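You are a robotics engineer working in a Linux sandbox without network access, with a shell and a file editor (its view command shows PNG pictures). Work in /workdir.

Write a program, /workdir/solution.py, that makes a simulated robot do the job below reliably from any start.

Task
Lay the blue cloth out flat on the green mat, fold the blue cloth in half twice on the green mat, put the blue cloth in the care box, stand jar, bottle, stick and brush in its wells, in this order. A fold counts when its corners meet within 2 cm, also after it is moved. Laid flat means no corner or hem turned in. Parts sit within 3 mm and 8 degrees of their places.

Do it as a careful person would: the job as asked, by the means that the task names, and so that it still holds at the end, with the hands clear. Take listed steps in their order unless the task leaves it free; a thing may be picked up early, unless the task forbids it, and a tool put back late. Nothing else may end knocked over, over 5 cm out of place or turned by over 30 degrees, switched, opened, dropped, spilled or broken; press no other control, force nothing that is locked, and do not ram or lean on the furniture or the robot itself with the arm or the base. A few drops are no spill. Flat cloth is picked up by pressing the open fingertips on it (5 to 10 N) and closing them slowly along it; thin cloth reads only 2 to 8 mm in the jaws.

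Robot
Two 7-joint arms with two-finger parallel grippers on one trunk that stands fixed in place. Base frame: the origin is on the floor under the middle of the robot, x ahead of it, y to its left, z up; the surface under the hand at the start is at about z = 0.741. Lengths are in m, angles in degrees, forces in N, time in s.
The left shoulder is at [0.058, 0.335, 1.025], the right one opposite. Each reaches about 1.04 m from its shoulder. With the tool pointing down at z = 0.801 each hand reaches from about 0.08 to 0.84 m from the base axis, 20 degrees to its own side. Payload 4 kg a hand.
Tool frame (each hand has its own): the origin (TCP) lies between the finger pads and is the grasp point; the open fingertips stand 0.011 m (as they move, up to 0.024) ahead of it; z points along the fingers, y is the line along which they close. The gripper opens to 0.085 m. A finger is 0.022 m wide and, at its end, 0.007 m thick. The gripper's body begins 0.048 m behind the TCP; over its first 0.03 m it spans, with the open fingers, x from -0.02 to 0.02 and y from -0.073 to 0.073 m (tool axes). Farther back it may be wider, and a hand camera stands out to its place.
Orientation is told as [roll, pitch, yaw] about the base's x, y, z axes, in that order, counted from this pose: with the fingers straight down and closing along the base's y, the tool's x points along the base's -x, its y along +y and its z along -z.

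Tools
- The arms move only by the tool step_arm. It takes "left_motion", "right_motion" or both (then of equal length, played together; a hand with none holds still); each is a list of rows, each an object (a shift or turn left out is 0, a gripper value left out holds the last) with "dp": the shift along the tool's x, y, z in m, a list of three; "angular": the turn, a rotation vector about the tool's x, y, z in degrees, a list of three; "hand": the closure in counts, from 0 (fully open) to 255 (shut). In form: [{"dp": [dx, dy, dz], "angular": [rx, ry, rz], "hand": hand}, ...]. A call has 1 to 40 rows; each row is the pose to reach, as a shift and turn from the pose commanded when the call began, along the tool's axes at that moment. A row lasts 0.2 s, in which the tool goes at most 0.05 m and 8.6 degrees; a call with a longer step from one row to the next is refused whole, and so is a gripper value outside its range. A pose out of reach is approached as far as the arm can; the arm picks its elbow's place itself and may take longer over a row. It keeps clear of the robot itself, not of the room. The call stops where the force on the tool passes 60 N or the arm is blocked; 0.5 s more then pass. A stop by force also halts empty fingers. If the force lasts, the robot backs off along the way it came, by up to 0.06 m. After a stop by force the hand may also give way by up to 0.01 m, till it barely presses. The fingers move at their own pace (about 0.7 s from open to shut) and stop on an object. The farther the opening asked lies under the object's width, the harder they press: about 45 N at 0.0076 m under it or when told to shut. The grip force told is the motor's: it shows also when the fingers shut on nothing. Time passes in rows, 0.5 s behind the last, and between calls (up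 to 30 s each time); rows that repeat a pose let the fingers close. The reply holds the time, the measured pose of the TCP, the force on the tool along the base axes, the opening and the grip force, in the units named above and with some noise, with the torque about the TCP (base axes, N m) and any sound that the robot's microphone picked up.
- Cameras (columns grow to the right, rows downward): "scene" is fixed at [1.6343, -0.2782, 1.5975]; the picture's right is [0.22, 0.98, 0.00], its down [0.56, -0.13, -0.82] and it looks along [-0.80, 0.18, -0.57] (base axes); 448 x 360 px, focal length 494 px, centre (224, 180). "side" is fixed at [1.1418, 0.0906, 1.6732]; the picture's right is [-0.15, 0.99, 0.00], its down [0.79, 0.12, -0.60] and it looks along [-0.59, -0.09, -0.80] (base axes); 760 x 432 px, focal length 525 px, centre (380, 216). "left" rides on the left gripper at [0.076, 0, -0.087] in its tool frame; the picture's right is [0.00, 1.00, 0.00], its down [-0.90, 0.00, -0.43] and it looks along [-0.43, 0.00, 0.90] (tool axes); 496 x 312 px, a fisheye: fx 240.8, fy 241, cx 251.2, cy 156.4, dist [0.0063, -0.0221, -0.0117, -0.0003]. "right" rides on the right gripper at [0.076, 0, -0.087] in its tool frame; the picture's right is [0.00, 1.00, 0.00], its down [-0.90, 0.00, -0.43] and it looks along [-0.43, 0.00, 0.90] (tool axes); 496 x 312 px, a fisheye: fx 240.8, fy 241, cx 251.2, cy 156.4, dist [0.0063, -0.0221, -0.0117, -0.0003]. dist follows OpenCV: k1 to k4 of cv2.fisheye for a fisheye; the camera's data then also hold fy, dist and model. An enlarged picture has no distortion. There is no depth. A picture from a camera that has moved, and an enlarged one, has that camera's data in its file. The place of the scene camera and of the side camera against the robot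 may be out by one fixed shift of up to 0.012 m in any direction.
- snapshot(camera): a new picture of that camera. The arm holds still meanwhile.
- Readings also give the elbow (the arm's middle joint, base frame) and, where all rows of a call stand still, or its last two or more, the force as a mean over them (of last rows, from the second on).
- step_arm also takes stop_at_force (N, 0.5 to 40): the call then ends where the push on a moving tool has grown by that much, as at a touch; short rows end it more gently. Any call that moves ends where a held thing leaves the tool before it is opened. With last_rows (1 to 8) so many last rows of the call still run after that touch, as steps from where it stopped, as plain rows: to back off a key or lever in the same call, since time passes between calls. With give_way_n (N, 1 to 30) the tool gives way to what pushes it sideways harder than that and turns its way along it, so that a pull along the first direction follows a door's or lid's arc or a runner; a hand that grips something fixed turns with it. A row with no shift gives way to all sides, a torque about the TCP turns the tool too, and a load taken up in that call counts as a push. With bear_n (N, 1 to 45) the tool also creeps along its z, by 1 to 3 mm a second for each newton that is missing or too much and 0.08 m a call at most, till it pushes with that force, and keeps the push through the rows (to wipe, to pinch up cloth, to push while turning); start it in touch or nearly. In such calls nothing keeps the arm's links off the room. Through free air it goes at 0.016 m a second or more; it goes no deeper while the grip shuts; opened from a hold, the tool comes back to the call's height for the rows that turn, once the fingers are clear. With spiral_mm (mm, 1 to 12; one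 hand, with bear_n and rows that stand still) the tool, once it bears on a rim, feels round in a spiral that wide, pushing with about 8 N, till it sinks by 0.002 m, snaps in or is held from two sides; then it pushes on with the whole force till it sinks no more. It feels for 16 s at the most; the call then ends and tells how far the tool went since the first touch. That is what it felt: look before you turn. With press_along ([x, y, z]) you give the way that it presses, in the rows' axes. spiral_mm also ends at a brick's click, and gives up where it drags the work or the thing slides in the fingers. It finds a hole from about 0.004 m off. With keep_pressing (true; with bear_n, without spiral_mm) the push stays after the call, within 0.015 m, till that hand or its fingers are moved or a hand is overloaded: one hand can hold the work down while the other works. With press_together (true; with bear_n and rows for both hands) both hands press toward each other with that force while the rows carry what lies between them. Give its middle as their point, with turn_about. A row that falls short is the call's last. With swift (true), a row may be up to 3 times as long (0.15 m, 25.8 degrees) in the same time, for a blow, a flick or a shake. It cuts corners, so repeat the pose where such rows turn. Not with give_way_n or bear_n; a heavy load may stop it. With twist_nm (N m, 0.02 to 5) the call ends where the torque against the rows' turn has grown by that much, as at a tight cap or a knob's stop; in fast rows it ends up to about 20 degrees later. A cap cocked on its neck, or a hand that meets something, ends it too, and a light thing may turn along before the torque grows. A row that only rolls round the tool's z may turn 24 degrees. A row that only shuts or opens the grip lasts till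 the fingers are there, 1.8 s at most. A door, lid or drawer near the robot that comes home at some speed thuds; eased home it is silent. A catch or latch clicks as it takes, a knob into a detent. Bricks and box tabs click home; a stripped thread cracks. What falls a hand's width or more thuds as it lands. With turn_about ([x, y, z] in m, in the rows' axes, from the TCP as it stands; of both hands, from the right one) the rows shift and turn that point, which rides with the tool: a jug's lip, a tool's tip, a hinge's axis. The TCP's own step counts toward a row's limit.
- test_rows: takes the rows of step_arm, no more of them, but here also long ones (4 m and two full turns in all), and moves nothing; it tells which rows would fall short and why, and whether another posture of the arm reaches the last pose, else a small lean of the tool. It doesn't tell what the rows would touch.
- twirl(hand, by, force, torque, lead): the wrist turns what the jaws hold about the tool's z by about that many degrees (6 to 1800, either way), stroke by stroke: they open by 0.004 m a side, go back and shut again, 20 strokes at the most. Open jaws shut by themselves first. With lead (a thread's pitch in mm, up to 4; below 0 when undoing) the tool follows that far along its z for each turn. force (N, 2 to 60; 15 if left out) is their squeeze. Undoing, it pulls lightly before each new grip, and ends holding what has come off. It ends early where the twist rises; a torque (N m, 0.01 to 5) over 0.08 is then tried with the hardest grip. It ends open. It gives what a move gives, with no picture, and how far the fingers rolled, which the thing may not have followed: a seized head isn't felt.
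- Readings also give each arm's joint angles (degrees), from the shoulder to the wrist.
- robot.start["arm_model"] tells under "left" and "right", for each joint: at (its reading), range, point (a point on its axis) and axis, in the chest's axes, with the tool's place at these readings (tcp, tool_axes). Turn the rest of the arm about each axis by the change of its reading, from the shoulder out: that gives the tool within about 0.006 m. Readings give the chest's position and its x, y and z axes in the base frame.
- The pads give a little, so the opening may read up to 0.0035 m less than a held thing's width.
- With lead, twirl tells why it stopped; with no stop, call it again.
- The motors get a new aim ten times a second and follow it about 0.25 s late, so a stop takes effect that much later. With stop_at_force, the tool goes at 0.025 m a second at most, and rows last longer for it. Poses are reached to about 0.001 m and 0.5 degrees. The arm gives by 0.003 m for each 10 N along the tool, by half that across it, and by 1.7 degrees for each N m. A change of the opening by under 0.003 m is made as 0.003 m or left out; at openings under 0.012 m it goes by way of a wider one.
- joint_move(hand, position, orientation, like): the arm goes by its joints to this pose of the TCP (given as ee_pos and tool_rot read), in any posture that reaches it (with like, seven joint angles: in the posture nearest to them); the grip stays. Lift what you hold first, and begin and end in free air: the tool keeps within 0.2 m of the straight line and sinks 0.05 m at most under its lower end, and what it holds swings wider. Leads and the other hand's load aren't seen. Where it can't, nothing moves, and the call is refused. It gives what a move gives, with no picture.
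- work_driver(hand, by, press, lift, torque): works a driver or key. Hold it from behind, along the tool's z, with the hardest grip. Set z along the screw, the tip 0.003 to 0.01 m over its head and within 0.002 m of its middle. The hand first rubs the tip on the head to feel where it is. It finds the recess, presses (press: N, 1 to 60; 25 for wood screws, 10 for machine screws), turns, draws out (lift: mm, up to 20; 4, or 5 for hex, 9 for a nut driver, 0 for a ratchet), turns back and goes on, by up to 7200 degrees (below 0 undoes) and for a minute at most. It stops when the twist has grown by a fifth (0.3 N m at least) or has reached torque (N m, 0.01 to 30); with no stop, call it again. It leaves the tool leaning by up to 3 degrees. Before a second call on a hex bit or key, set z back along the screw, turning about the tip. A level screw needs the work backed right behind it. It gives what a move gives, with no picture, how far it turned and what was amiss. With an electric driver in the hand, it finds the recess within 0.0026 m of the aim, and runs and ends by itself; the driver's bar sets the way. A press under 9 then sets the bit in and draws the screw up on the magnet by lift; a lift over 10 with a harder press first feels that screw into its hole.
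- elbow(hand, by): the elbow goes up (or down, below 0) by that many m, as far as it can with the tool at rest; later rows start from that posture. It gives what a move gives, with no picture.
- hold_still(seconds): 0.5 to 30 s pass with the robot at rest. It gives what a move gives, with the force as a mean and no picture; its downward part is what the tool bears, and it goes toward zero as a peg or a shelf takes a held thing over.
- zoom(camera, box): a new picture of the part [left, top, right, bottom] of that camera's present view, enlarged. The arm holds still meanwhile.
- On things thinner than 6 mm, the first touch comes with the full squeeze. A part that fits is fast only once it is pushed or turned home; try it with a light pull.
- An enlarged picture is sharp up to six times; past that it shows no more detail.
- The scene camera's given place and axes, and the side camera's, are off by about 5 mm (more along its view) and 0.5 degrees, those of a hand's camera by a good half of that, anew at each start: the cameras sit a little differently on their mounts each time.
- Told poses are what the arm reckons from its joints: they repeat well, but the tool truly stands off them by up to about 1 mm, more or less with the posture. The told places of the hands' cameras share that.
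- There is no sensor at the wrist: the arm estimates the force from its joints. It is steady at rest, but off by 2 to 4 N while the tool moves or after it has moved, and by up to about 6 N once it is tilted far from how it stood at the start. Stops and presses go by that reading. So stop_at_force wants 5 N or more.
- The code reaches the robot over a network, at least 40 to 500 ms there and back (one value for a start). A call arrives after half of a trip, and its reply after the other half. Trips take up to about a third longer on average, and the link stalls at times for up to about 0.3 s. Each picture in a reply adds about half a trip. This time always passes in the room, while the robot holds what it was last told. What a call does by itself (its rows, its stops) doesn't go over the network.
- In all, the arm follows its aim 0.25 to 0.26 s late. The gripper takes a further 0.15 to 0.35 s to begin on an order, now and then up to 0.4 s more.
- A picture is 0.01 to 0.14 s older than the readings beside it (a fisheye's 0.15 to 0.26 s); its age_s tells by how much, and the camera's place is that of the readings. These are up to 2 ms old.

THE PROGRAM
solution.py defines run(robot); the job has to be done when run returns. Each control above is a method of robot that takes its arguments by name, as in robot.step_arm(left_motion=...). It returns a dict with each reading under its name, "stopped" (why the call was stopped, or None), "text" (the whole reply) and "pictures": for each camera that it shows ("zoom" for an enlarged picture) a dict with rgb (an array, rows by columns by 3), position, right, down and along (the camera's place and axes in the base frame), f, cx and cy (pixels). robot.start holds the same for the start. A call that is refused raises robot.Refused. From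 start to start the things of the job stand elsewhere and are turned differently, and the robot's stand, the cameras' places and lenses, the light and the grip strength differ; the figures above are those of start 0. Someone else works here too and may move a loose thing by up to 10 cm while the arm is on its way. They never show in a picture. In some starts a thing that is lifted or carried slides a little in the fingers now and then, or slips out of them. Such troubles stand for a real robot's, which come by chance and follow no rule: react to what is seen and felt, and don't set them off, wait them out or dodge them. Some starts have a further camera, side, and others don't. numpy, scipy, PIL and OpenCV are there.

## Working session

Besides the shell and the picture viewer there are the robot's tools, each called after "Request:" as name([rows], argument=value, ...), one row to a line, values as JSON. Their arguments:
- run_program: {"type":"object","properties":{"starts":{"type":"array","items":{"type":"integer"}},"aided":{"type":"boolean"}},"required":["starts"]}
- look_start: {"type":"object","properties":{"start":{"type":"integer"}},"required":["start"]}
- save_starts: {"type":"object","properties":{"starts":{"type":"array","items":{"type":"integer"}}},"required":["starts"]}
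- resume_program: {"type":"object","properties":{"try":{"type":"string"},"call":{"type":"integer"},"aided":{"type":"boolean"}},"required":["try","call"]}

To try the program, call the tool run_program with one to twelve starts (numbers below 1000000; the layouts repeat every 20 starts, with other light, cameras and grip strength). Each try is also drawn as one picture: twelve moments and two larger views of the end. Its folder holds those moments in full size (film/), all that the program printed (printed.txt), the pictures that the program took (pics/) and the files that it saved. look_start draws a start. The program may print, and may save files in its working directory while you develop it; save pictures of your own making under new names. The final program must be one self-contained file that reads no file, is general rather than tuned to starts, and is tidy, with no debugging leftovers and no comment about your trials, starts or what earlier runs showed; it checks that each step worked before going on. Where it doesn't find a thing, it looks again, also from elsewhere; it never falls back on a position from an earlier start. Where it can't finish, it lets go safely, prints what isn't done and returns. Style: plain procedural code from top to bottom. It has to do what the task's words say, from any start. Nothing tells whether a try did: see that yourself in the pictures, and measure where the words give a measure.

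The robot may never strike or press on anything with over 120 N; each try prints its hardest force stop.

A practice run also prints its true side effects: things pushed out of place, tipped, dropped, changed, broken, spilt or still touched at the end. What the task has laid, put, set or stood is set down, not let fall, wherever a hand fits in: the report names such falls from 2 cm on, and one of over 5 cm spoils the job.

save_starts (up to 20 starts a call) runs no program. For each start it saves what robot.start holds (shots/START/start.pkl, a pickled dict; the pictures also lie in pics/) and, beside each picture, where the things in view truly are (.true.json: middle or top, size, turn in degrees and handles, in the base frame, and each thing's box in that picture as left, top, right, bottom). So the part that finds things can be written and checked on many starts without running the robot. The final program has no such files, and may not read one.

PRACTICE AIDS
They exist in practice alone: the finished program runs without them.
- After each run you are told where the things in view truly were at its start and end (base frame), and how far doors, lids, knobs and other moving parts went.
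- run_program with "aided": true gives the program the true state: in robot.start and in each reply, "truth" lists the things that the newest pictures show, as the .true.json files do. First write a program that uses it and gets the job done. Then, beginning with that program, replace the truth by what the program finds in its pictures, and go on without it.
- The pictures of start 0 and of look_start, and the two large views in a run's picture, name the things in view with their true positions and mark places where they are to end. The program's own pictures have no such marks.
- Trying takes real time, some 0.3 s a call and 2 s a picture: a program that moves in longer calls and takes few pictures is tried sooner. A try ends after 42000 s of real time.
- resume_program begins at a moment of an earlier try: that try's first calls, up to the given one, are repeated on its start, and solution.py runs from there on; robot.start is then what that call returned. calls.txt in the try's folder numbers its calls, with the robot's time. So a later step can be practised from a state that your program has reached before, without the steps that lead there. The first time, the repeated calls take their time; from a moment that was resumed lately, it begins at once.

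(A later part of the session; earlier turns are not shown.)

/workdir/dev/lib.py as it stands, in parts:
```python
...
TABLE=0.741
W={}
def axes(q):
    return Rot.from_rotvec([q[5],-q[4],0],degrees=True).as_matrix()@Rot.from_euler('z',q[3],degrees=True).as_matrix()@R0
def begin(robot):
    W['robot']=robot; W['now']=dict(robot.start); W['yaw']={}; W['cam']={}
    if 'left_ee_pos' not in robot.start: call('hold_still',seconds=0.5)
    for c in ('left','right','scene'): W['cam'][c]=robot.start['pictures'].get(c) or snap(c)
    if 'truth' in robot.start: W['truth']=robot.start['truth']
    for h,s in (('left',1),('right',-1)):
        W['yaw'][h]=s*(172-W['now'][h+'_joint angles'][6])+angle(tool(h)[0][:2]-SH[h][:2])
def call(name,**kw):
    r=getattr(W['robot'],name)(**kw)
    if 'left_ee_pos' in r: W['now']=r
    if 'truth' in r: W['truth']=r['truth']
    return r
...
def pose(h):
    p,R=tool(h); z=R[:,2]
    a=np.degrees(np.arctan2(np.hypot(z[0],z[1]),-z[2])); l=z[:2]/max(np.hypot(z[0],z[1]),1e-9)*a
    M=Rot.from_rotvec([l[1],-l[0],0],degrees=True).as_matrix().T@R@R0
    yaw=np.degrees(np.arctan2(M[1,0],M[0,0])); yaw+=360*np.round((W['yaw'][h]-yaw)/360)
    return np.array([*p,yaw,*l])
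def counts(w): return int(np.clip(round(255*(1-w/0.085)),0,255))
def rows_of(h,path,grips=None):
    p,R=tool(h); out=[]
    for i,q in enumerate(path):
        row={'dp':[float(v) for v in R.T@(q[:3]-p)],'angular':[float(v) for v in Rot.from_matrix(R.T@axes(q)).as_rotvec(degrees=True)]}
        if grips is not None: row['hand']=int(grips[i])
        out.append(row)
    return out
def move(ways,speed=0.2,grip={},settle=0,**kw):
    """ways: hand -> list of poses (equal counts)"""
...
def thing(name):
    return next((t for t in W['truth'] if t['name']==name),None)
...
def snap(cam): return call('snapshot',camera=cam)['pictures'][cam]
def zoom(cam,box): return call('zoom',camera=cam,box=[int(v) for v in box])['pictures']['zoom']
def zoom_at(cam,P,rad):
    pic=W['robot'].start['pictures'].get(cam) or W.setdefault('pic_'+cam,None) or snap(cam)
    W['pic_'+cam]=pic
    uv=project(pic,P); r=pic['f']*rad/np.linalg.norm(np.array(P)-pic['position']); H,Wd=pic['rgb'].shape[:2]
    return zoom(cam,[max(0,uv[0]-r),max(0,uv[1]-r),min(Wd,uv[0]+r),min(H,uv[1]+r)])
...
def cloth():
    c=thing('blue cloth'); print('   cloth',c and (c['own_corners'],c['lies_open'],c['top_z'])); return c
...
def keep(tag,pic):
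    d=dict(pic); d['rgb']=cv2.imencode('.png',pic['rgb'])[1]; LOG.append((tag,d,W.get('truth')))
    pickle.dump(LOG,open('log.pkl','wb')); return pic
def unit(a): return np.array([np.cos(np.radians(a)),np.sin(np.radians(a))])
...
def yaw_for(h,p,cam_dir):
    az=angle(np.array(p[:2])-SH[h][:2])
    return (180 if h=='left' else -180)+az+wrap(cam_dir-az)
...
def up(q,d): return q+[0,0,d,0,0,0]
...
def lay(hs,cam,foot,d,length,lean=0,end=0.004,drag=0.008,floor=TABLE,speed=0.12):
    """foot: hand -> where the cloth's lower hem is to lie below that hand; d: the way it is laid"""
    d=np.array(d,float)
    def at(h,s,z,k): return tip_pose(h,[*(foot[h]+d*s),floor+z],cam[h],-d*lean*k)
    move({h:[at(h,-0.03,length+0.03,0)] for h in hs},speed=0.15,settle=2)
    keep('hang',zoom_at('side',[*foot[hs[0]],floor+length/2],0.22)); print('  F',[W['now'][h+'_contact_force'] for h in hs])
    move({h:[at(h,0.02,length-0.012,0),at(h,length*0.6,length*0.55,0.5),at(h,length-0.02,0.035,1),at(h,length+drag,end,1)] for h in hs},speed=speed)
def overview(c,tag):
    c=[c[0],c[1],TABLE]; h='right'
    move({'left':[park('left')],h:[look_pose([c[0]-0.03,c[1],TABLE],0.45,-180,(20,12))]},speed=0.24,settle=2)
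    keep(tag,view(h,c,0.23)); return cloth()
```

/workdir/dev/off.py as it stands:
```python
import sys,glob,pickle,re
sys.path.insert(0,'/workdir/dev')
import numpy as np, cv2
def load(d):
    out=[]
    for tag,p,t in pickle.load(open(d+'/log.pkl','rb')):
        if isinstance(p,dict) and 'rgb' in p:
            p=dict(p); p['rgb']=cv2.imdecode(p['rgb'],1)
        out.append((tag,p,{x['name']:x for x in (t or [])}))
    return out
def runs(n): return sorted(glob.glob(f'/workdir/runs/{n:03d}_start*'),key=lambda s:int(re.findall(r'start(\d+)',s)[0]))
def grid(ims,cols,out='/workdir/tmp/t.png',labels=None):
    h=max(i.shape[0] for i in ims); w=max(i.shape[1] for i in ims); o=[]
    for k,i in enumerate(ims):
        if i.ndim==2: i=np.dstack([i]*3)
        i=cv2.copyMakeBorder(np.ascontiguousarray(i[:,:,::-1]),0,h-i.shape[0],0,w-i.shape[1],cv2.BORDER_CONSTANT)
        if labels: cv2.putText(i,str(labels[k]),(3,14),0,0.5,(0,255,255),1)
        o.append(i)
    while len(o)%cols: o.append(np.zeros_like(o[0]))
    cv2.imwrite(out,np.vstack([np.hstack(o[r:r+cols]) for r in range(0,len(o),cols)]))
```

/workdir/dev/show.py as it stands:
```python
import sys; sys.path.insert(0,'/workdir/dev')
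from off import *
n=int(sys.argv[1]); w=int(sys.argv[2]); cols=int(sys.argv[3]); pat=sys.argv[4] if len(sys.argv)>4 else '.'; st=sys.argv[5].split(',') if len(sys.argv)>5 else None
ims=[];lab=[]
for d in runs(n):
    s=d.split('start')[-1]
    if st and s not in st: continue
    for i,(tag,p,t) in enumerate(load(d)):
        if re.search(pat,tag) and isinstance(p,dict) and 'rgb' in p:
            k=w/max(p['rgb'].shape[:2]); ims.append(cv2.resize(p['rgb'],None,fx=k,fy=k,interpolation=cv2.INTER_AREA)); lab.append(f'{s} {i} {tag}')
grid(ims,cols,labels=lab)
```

Request:
resume_program(try="006_start17", call=19, aided=true)

```text
start 17: the program ran to its end; ended at 128 s after 47 calls; force stops 0; side effects: none; picture: runs/008_start17/film.png
truly, at the start (base frame, m): blue cloth middle [0.613, 0.265, 0.759], its own corners [[0.501, 0.291, 0.741], [0.598, 0.26, 0.741], [0.76, 0.239, 0.741], [0.581, 0.205, 0.742]], 25% lying open; green mat top [0.51, 0.0, 0.741], turned -90.0 degrees; care box top [0.515, -0.345, 0.746], turned -90.0 degrees; polish jar middle [0.437, 0.299, 0.763], turned 124.0 degrees; dip bottle middle [0.368, 0.442, 0.777], turned 24.0 degrees; rouge stick middle [0.33, 0.316, 0.769], turned -4.0 degrees; dusting brush middle [0.459, 0.394, 0.777], turned 49.0 degrees; walnut care box middle [0.48, -0.345, 0.755], turned -90.0 degrees
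truly, at the end (base frame, m): blue cloth middle [0.514, 0.001, 0.754], its own corners [[0.458, -0.079, 0.742], [0.521, 0.147, 0.746], [0.584, 0.048, 0.742], [0.574, 0.021, 0.746]], 26% lying open; green mat top [0.51, 0.0, 0.741], turned -90.0 degrees; care box top [0.515, -0.345, 0.746], turned -90.0 degrees; polish jar middle [0.437, 0.299, 0.763], turned 124.0 degrees; dip bottle middle [0.368, 0.442, 0.777], turned 24.0 degrees; rouge stick middle [0.33, 0.316, 0.769], turned -4.0 degrees; dusting brush middle [0.459, 0.394, 0.777], turned 49.0 degrees; walnut care box middle [0.48, -0.345, 0.755], turned -90.0 degrees
   cloth ([[0.4, -0.175, 0.744], [0.358, 0.134, 0.745], [0.645, 0.166, 0.742], [0.658, -0.114, 0.745]], 0.92, 0.772)
  pinch 4.7 [0.7649 0.7659] [(0.0036, 4.1), (0.0019, 36.8)] [(0.0019, 36.8), (0.0019, 37.1)]
  F [[0.2, -0.2, 1.9], [-0.7, -0.8, -1.8]]
  unpinch [[4.8, -0.6, 5.9], [-0.6, 1.9, 6.3]]
  move: stopped in row 3 (right hand): the held thing left the tool; the commanded pose is now the measured one {}
   cloth ([[0.359, -0.152, 0.742], [0.35, 0.143, 0.744], [0.661, 0.17, 0.742], [0.665, -0.132, 0.742]], 0.94, 0.757)
  pinch 4.7 [0.7651 0.7655] [(0.0024, 5.7), (0.0024, 4.2)] [(0.0024, 5.1), (0.0019, 36.9)]
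  F [[0.3, -0.4, -0.1], [-0.8, 0.0, 0.1]]
   cloth ([[0.584, -0.16, 0.742], [0.585, 0.158, 0.742], [0.584, 0.16, 0.742], [0.58, -0.144, 0.743]], 0.53, 0.751)
  pinch 5.0 [0.7646] [(0.0019, 4.1)] [(0.0019, 3.8)]
   cloth ([[0.546, -0.152, 0.742], [0.542, 0.152, 0.742], [0.583, 0.017, 0.759], [0.564, 0.007, 0.756]], 0.27, 0.911)
  F [[-0.5, -0.2, -1.2]]
   cloth ([[0.458, -0.079, 0.742], [0.521, 0.147, 0.746], [0.584, 0.048, 0.742], [0.574, 0.021, 0.746]], 0.26, 0.79)
```

```bash
cd /workdir; ls runs | tail -1; python3 dev/show.py 8 400 4
```

```text
008_start17
```

View /workdir/tmp/t.png

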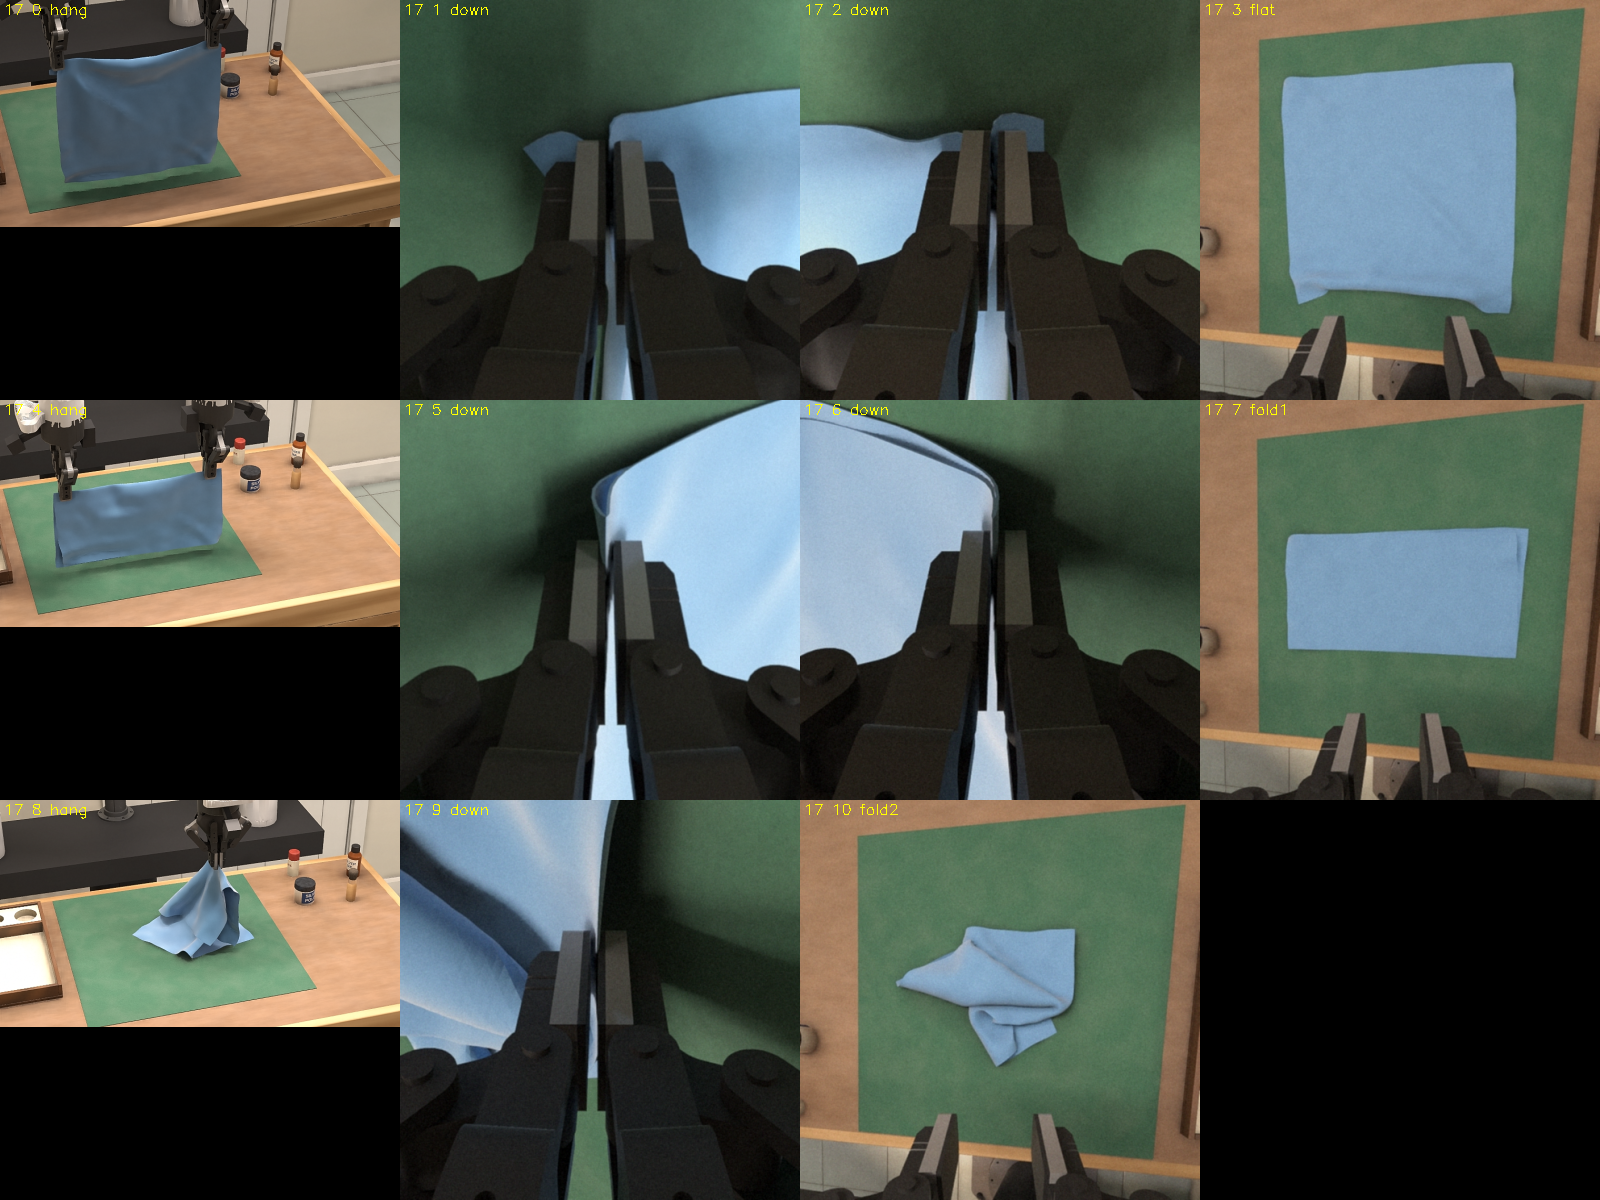

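```bash
cd /workdir
tail -16 runs/008_start17/calls.txt | tr '\n' ';'; cat > dev/e7.py <<'E'
def trial(name,Q,w0,F,shift=None):
    hs=list(Q)
    move({h:[up(Q[h],0.07),up(Q[h],0.008)] for h in Q},speed=0.2,grip={h:w0 for h in Q})
    call('step_arm',**{h+'_motion':[{}]*4 for h in Q},bear_n=F); z=[pose(h)[2] for h in Q]
    for h in hs: keep(name+' open',zoom(h,[170,120,330,280]))
    ws=np.r_[np.linspace(w0,0.013,int(w0/0.007))[1:],0,0,0]; rows={}
    for h in hs:
        q=pose(h); sh=np.zeros(2) if shift is None else np.array(shift[h])
        rows[h+'_motion']=rows_of(h,[q+[*(sh*(1-w/w0)),0.0004*(i%2),0,0,0] for i,w in enumerate(np.r_[w0,ws[:-1]])],[counts(w) for w in ws])
    call('step_arm',**rows,bear_n=F); P={h:pose(h) for h in hs}
    a=[(W['now'][h+'_grip_width'],W['now'][h+'_grip_force']) for h in Q]
    move({h:[up(P[h],0.04)] for h in Q},speed=0.1,settle=1)
    for h in hs: keep(name+' lift',zoom(h,[170,120,330,280]))
    keep(name+' side',zoom_at('scene',[0.52,0,0.76],0.17))
    print(name,np.round(z,4),a,[(W['now'][h+'_grip_width'],W['now'][h+'_grip_force']) for h in Q],thing('blue cloth')['own_corners'])
    move({h:[up(P[h],0.002)] for h in Q},speed=0.1)
    ws=np.r_[np.linspace(0.013,w0,int(w0/0.008)),w0,w0]; rows={}
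    for h in hs:
        q=pose(h); sh=np.zeros(2) if shift is None else np.array(shift[h])
        rows[h+'_motion']=rows_of(h,[q+[*(-sh*w/w0),-0.004-0.003*(w/0.04)**2,0,0,0] for w in np.r_[0,ws[:-1]]],[counts(w) for w in ws])
    call('step_arm',**rows)
    move({h:[up(pose(h),0.05)] for h in Q})
def leaning(h,p,cam_dir,a,roll=(0,0)):
    """camera side leans back by a; the lowest edge of the fingertips is at p"""
    q=np.array([0,0,0,yaw_for(h,p,cam_dir),*(-unit(cam_dir)*a+np.array(roll))]); R=axes(q)
    q[:3]=np.array([*p,TABLE])-R@[0.011*np.sign(a),0,0.022]; return q
def run(robot):
    begin(robot); L='left'; R='right'; snap('scene'); cloth()
    xh=0.584; xc=0.43
    trial('A',{L:leaning(L,[xh+0.002,0.085],0,15),R:leaning(R,[xc+0.002,-0.085],0,-15)},0.045,8)
    trial('B',{L:leaning(L,[xh-0.012,0.085],0,0),R:leaning(R,[0.51,-0.085],0,0)},0.06,22)
    trial('C',{L:leaning(L,[0.51,0.158-0.017],0,0,(0,-2)),R:leaning(R,[0.51,-0.155+0.017],0,0,(0,2))},0.05,10,{L:[0,-0.022],R:[0,0.022]})
    C=np.array(thing('blue cloth')['own_corners'])[:,:2]
    trial('D',{L:leaning(L,(C[1]+C[2])/2-unit(45)*0.016,45,0),R:leaning(R,(C[0]+C[3])/2-unit(-45)*0.016,-45,0)},0.07,8)
    overview([0.51,0],'end')
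E
cat dev/lib.py dev/e7.py > solution.py
```

```text
51 100.7 s step_arm;52 104.5 s step_arm;53 104.6 s zoom;54 107.5 s step_arm;55 108.8 s step_arm;56 111.0 s step_arm;57 112.5 s step_arm;58 114.7 s step_arm;59 116.9 s step_arm;60 117.0 s zoom;61 120.2 s step_arm;62 120.3 s zoom;63 122.6 s step_arm;64 125.0 s step_arm;65 127.6 s step_arm;66 127.7 s zoom;
```

```bash
cd /workdir; sed -n 40,56p runs/008_start17/calls.txt | tr '\n' ';'
```

```text
40 83.1 s step_arm;41 84.3 s step_arm;42 86.3 s step_arm;43 87.8 s step_arm;44 90.0 s step_arm;45 92.2 s step_arm;46 92.4 s zoom;47 95.7 s step_arm;48 95.8 s zoom;49 96.0 s zoom;50 98.1 s step_arm;51 100.7 s step_arm;52 104.5 s step_arm;53 104.6 s zoom;54 107.5 s step_arm;55 108.8 s step_arm;56 111.0 s step_arm;
```

Request:
resume_program(try="008_start17", call=52, aided=true)

```text
start 17: the program ran to its end; ended at 193 s after 55 calls; force stops 0; side effects: none; picture: runs/009_start17/film.png
truly, at the start (base frame, m): blue cloth middle [0.613, 0.265, 0.759], its own corners [[0.501, 0.291, 0.741], [0.598, 0.26, 0.741], [0.76, 0.239, 0.741], [0.581, 0.205, 0.742]], 25% lying open; green mat top [0.51, 0.0, 0.741], turned -90.0 degrees; care box top [0.515, -0.345, 0.746], turned -90.0 degrees; polish jar middle [0.437, 0.299, 0.763], turned 124.0 degrees; dip bottle middle [0.368, 0.442, 0.777], turned 24.0 degrees; rouge stick middle [0.33, 0.316, 0.769], turned -4.0 degrees; dusting brush middle [0.459, 0.394, 0.777], turned 49.0 degrees; walnut care box middle [0.48, -0.345, 0.755], turned -90.0 degrees
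truly, at the end (base frame, m): blue cloth middle [0.516, -0.005, 0.746], its own corners [[0.577, -0.166, 0.751], [0.593, 0.127, 0.742], [0.586, 0.135, 0.742], [0.567, -0.15, 0.748]], 46% lying open; green mat top [0.51, 0.0, 0.741], turned -90.0 degrees; care box top [0.515, -0.345, 0.746], turned -90.0 degrees; polish jar middle [0.437, 0.299, 0.763], turned 124.0 degrees; dip bottle middle [0.368, 0.442, 0.777], turned 24.0 degrees; rouge stick middle [0.33, 0.316, 0.769], turned -4.0 degrees; dusting brush middle [0.459, 0.394, 0.777], turned 49.0 degrees; walnut care box middle [0.48, -0.345, 0.755], turned -90.0 degrees
   cloth ([[0.584, -0.16, 0.742], [0.585, 0.158, 0.742], [0.584, 0.16, 0.742], [0.58, -0.144, 0.743]], 0.53, 0.751)
A [0.7661 0.7666] [(0.0036, 4.1), (0.0024, 36.8)] [(0.0019, 36.3), (0.0024, 36.7)] [[0.567, -0.148, 0.742], [0.583, 0.135, 0.742], [0.588, 0.13, 0.742], [0.566, -0.128, 0.743]]
B [0.7615 0.7617] [(0.0084, 17.1), (0.0029, 37.1)] [(0.0053, 5.7), (0.0024, 37.0)] [[0.569, -0.152, 0.742], [0.592, 0.115, 0.742], [0.592, 0.103, 0.742], [0.555, -0.103, 0.743]]
C [0.7632 0.7633] [(0.0024, 6.8), (0.0036, 5.7)] [(0.0019, 6.3), (0.0019, 37.0)] [[0.556, -0.151, 0.77], [0.591, 0.116, 0.742], [0.571, 0.147, 0.757], [0.534, -0.109, 0.814]]
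D [0.7604 0.7596] [(0.0029, 16.9), (0.0032, 6.6)] [(0.0029, 16.2), (0.0032, 5.6)] [[0.575, -0.159, 0.789], [0.576, 0.125, 0.777], [0.585, 0.134, 0.777], [0.553, -0.139, 0.807]]
   cloth ([[0.577, -0.166, 0.751], [0.593, 0.127, 0.742], [0.586, 0.135, 0.742], [0.567, -0.15, 0.748]], 0.46, 0.771)
```

```bash
cd /workdir; ls runs | tail -1; python3 dev/show.py 9 330 5
```

```text
009_start17
```

View /workdir/tmp/t.png

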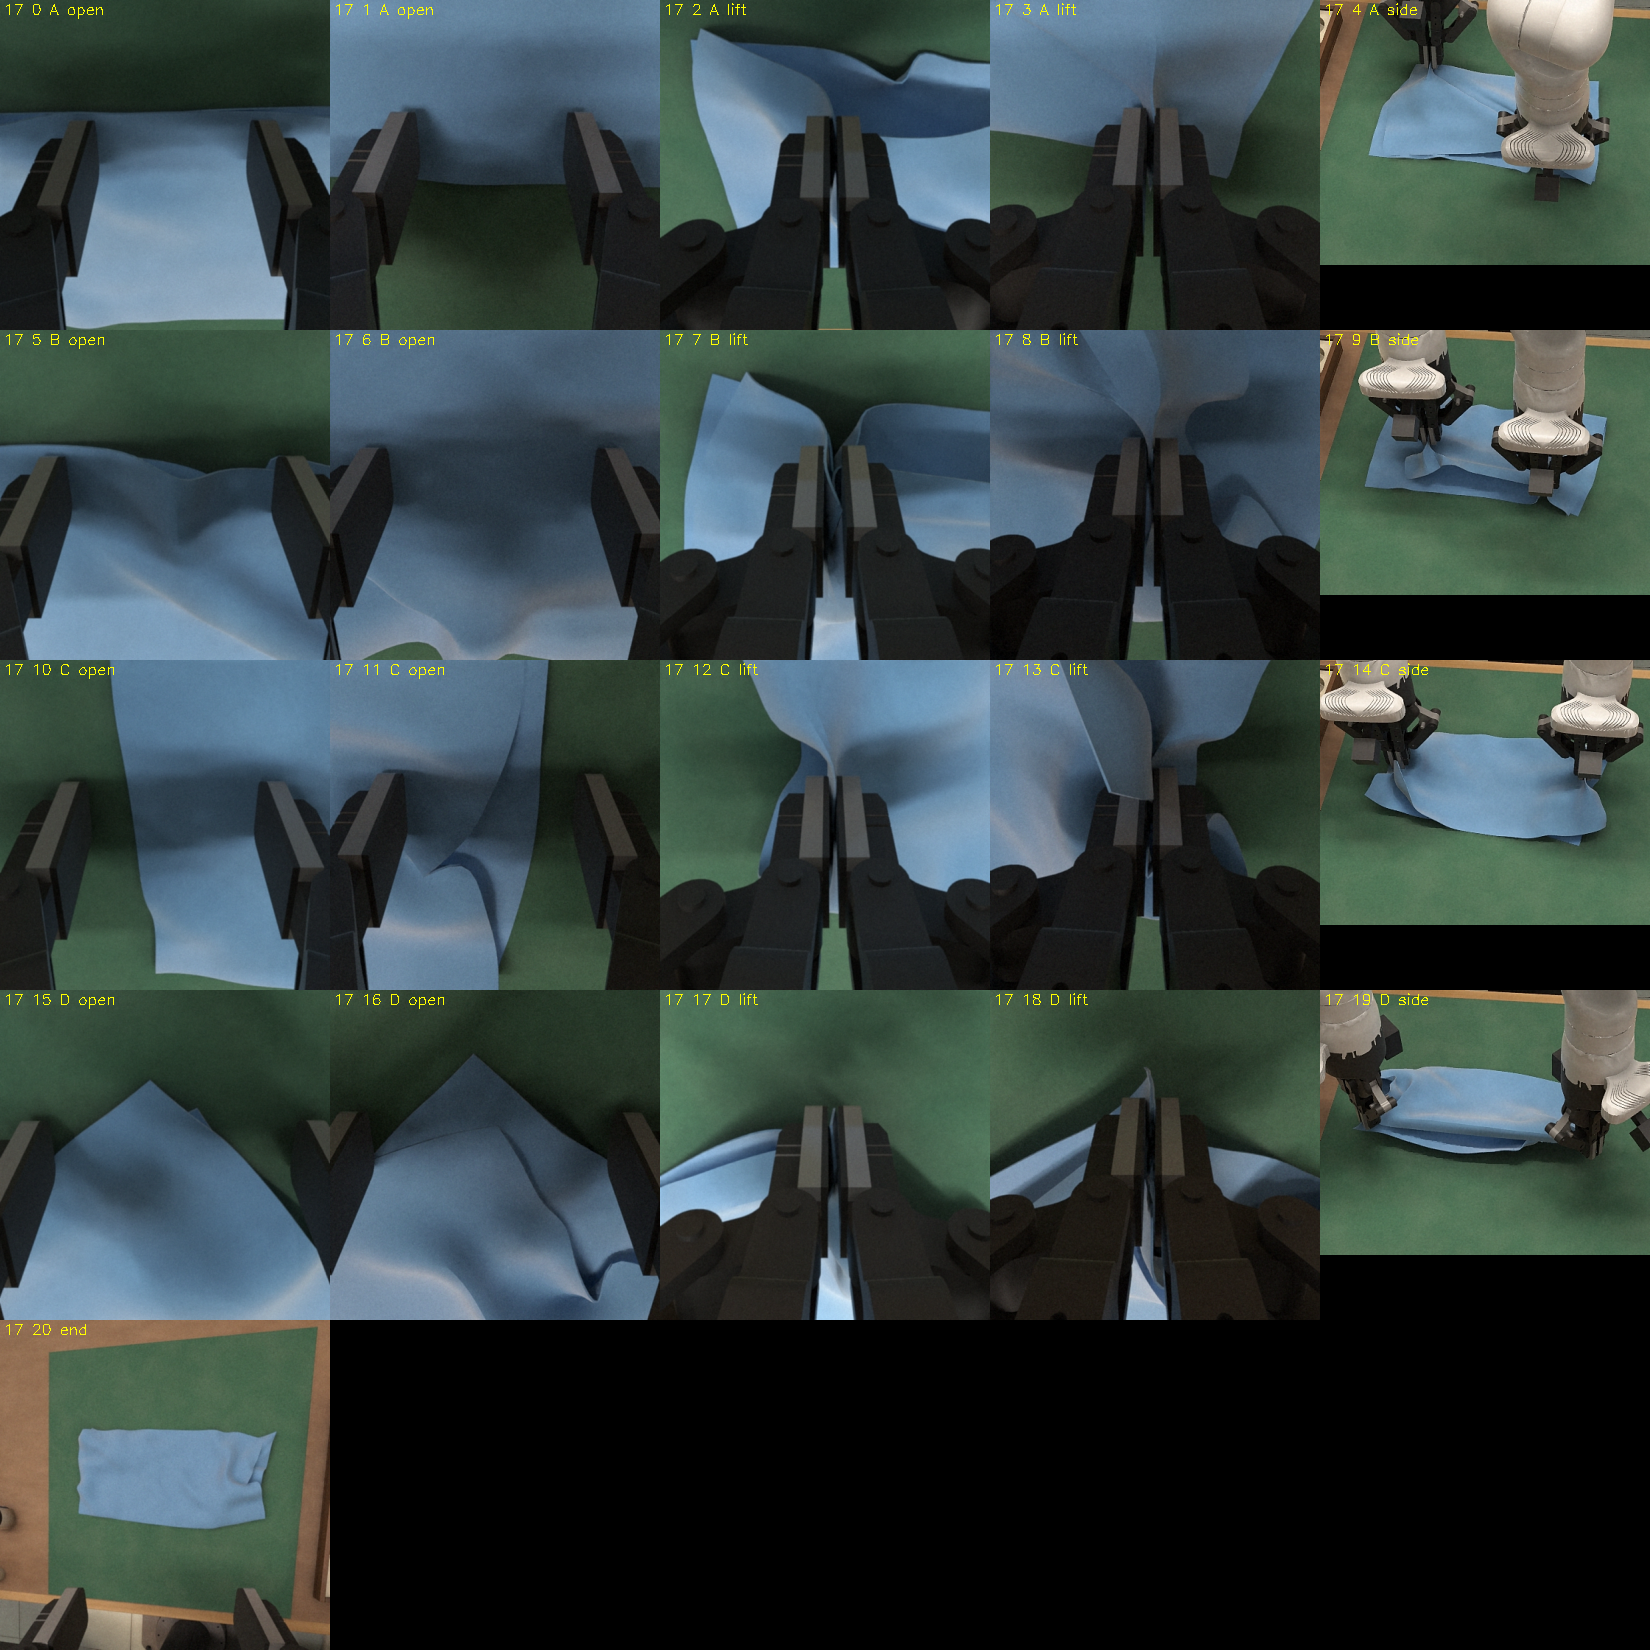

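```bash
cd /workdir
cat > dev/e8.py <<'E'
def run(robot):
    begin(robot); L='left'; R='right'
    move({L:[[0.45,0.2,0.95,180,0,0]],R:[[0.45,-0.2,0.95,-180,0,0]]},speed=0.24,grip={L:0.07,R:0.07})
    def test(name,c,line,cam,lean):
        rows={}
        for h,sg in ((L,1),(R,-1)):
            path=[]
            for s in np.arange(0.24,0.05,-0.01):
                p=np.array(c)+unit(line)*sg*s/2; q=np.array([0,0,0,yaw_for(h,p,cam[h]),*lean[h]]); q[:3]=np.array([*p,0.86])-0.02*axes(q)[:,2]; path.append(q)
            rows[h+'_motion']=rows_of(h,[(pose(h)+path[0])/2]+path)
        r=call('test_rows',**rows); t=r['text']
        import re
        m=re.search(r'row (\d+): ([^;]*)',t)
        print(name,'ok' if not m else f'fails at spacing {0.24-0.01*(int(m[1])-2):.2f} {m[2][:50]}')
    c=[0.45,0]
    for a in (0,15,25,35): test(f'K1 {a}',c,90,{L:-45,R:45},{L:unit(-45)*a,R:unit(45)*a})
    for a in (0,10,20): test(f'K2 {a}',c,90,{L:45,R:-45},{L:-unit(45)*a,R:-unit(-45)*a})
    for a in (0,10): test(f'K3 {a}',c,90,{L:90,R:-90},{L:unit(-90)*a,R:unit(90)*a})
    for a in (15,25): test(f'K5 {a}',c,90,{L:-45,R:-90},{L:unit(-45)*a,R:unit(90)*a})
    c=[0.52,0.05]
    for a in (0,15,25): test(f'K4 {a}',c,0,{L:45,R:135},{L:(0,0),R:-unit(135)*a})
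    for a in (15,25): test(f'K6 {a}',c,0,{L:45,R:180},{L:(0,0),R:unit(0)*a})
    for a in (15,25): test(f'K7 {a}',c,0,{L:-45,R:45},{L:(0,0),R:unit(45)*a})
    for a in (15,25): test(f'K8 {a}',c,0,{L:-45,R:-135},{L:(0,0),R:unit(45)*a})
E
cat dev/lib.py dev/e8.py > solution.py
```

```text
(no output)
```

Request:
run_program(starts=[17], aided=true)

```text
start 17: the program ran to its end; ended at 9 s after 21 calls; force stops 0; side effects: none; picture: runs/010_start17/film.png
truly, at the start (base frame, m): blue cloth middle [0.613, 0.265, 0.759], its own corners [[0.501, 0.291, 0.741], [0.598, 0.26, 0.741], [0.76, 0.239, 0.741], [0.581, 0.205, 0.742]], 25% lying open; green mat top [0.51, 0.0, 0.741], turned -90.0 degrees; care box top [0.515, -0.345, 0.746], turned -90.0 degrees; polish jar middle [0.437, 0.299, 0.763], turned 124.0 degrees; dip bottle middle [0.368, 0.442, 0.777], turned 24.0 degrees; rouge stick middle [0.33, 0.316, 0.769], turned -4.0 degrees; dusting brush middle [0.459, 0.394, 0.777], turned 49.0 degrees; walnut care box middle [0.48, -0.345, 0.755], turned -90.0 degrees
truly, at the end (base frame, m): blue cloth middle [0.613, 0.265, 0.759], its own corners [[0.501, 0.291, 0.741], [0.598, 0.26, 0.741], [0.76, 0.239, 0.741], [0.581, 0.205, 0.742]], 25% lying open; green mat top [0.51, 0.0, 0.741], turned -90.0 degrees; care box top [0.515, -0.345, 0.746], turned -90.0 degrees; polish jar middle [0.437, 0.299, 0.763], turned 124.0 degrees; dip bottle middle [0.368, 0.442, 0.777], turned 24.0 degrees; rouge stick middle [0.33, 0.316, 0.769], turned -4.0 degrees; dusting brush middle [0.459, 0.394, 0.777], turned 49.0 degrees; walnut care box middle [0.48, -0.345, 0.755], turned -90.0 degrees
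K1 0 ok
K1 15 ok
K1 25 ok
K1 35 ok
K2 0 ok
K2 10 ok
K2 20 ok
K3 0 ok
K3 10 ok
K5 15 ok
K5 25 ok
K4 0 ok
K4 15 ok
K4 25 ok
K6 15 ok
K6 25 ok
K7 15 ok
K7 25 ok
K8 15 ok
K8 25 ok
```

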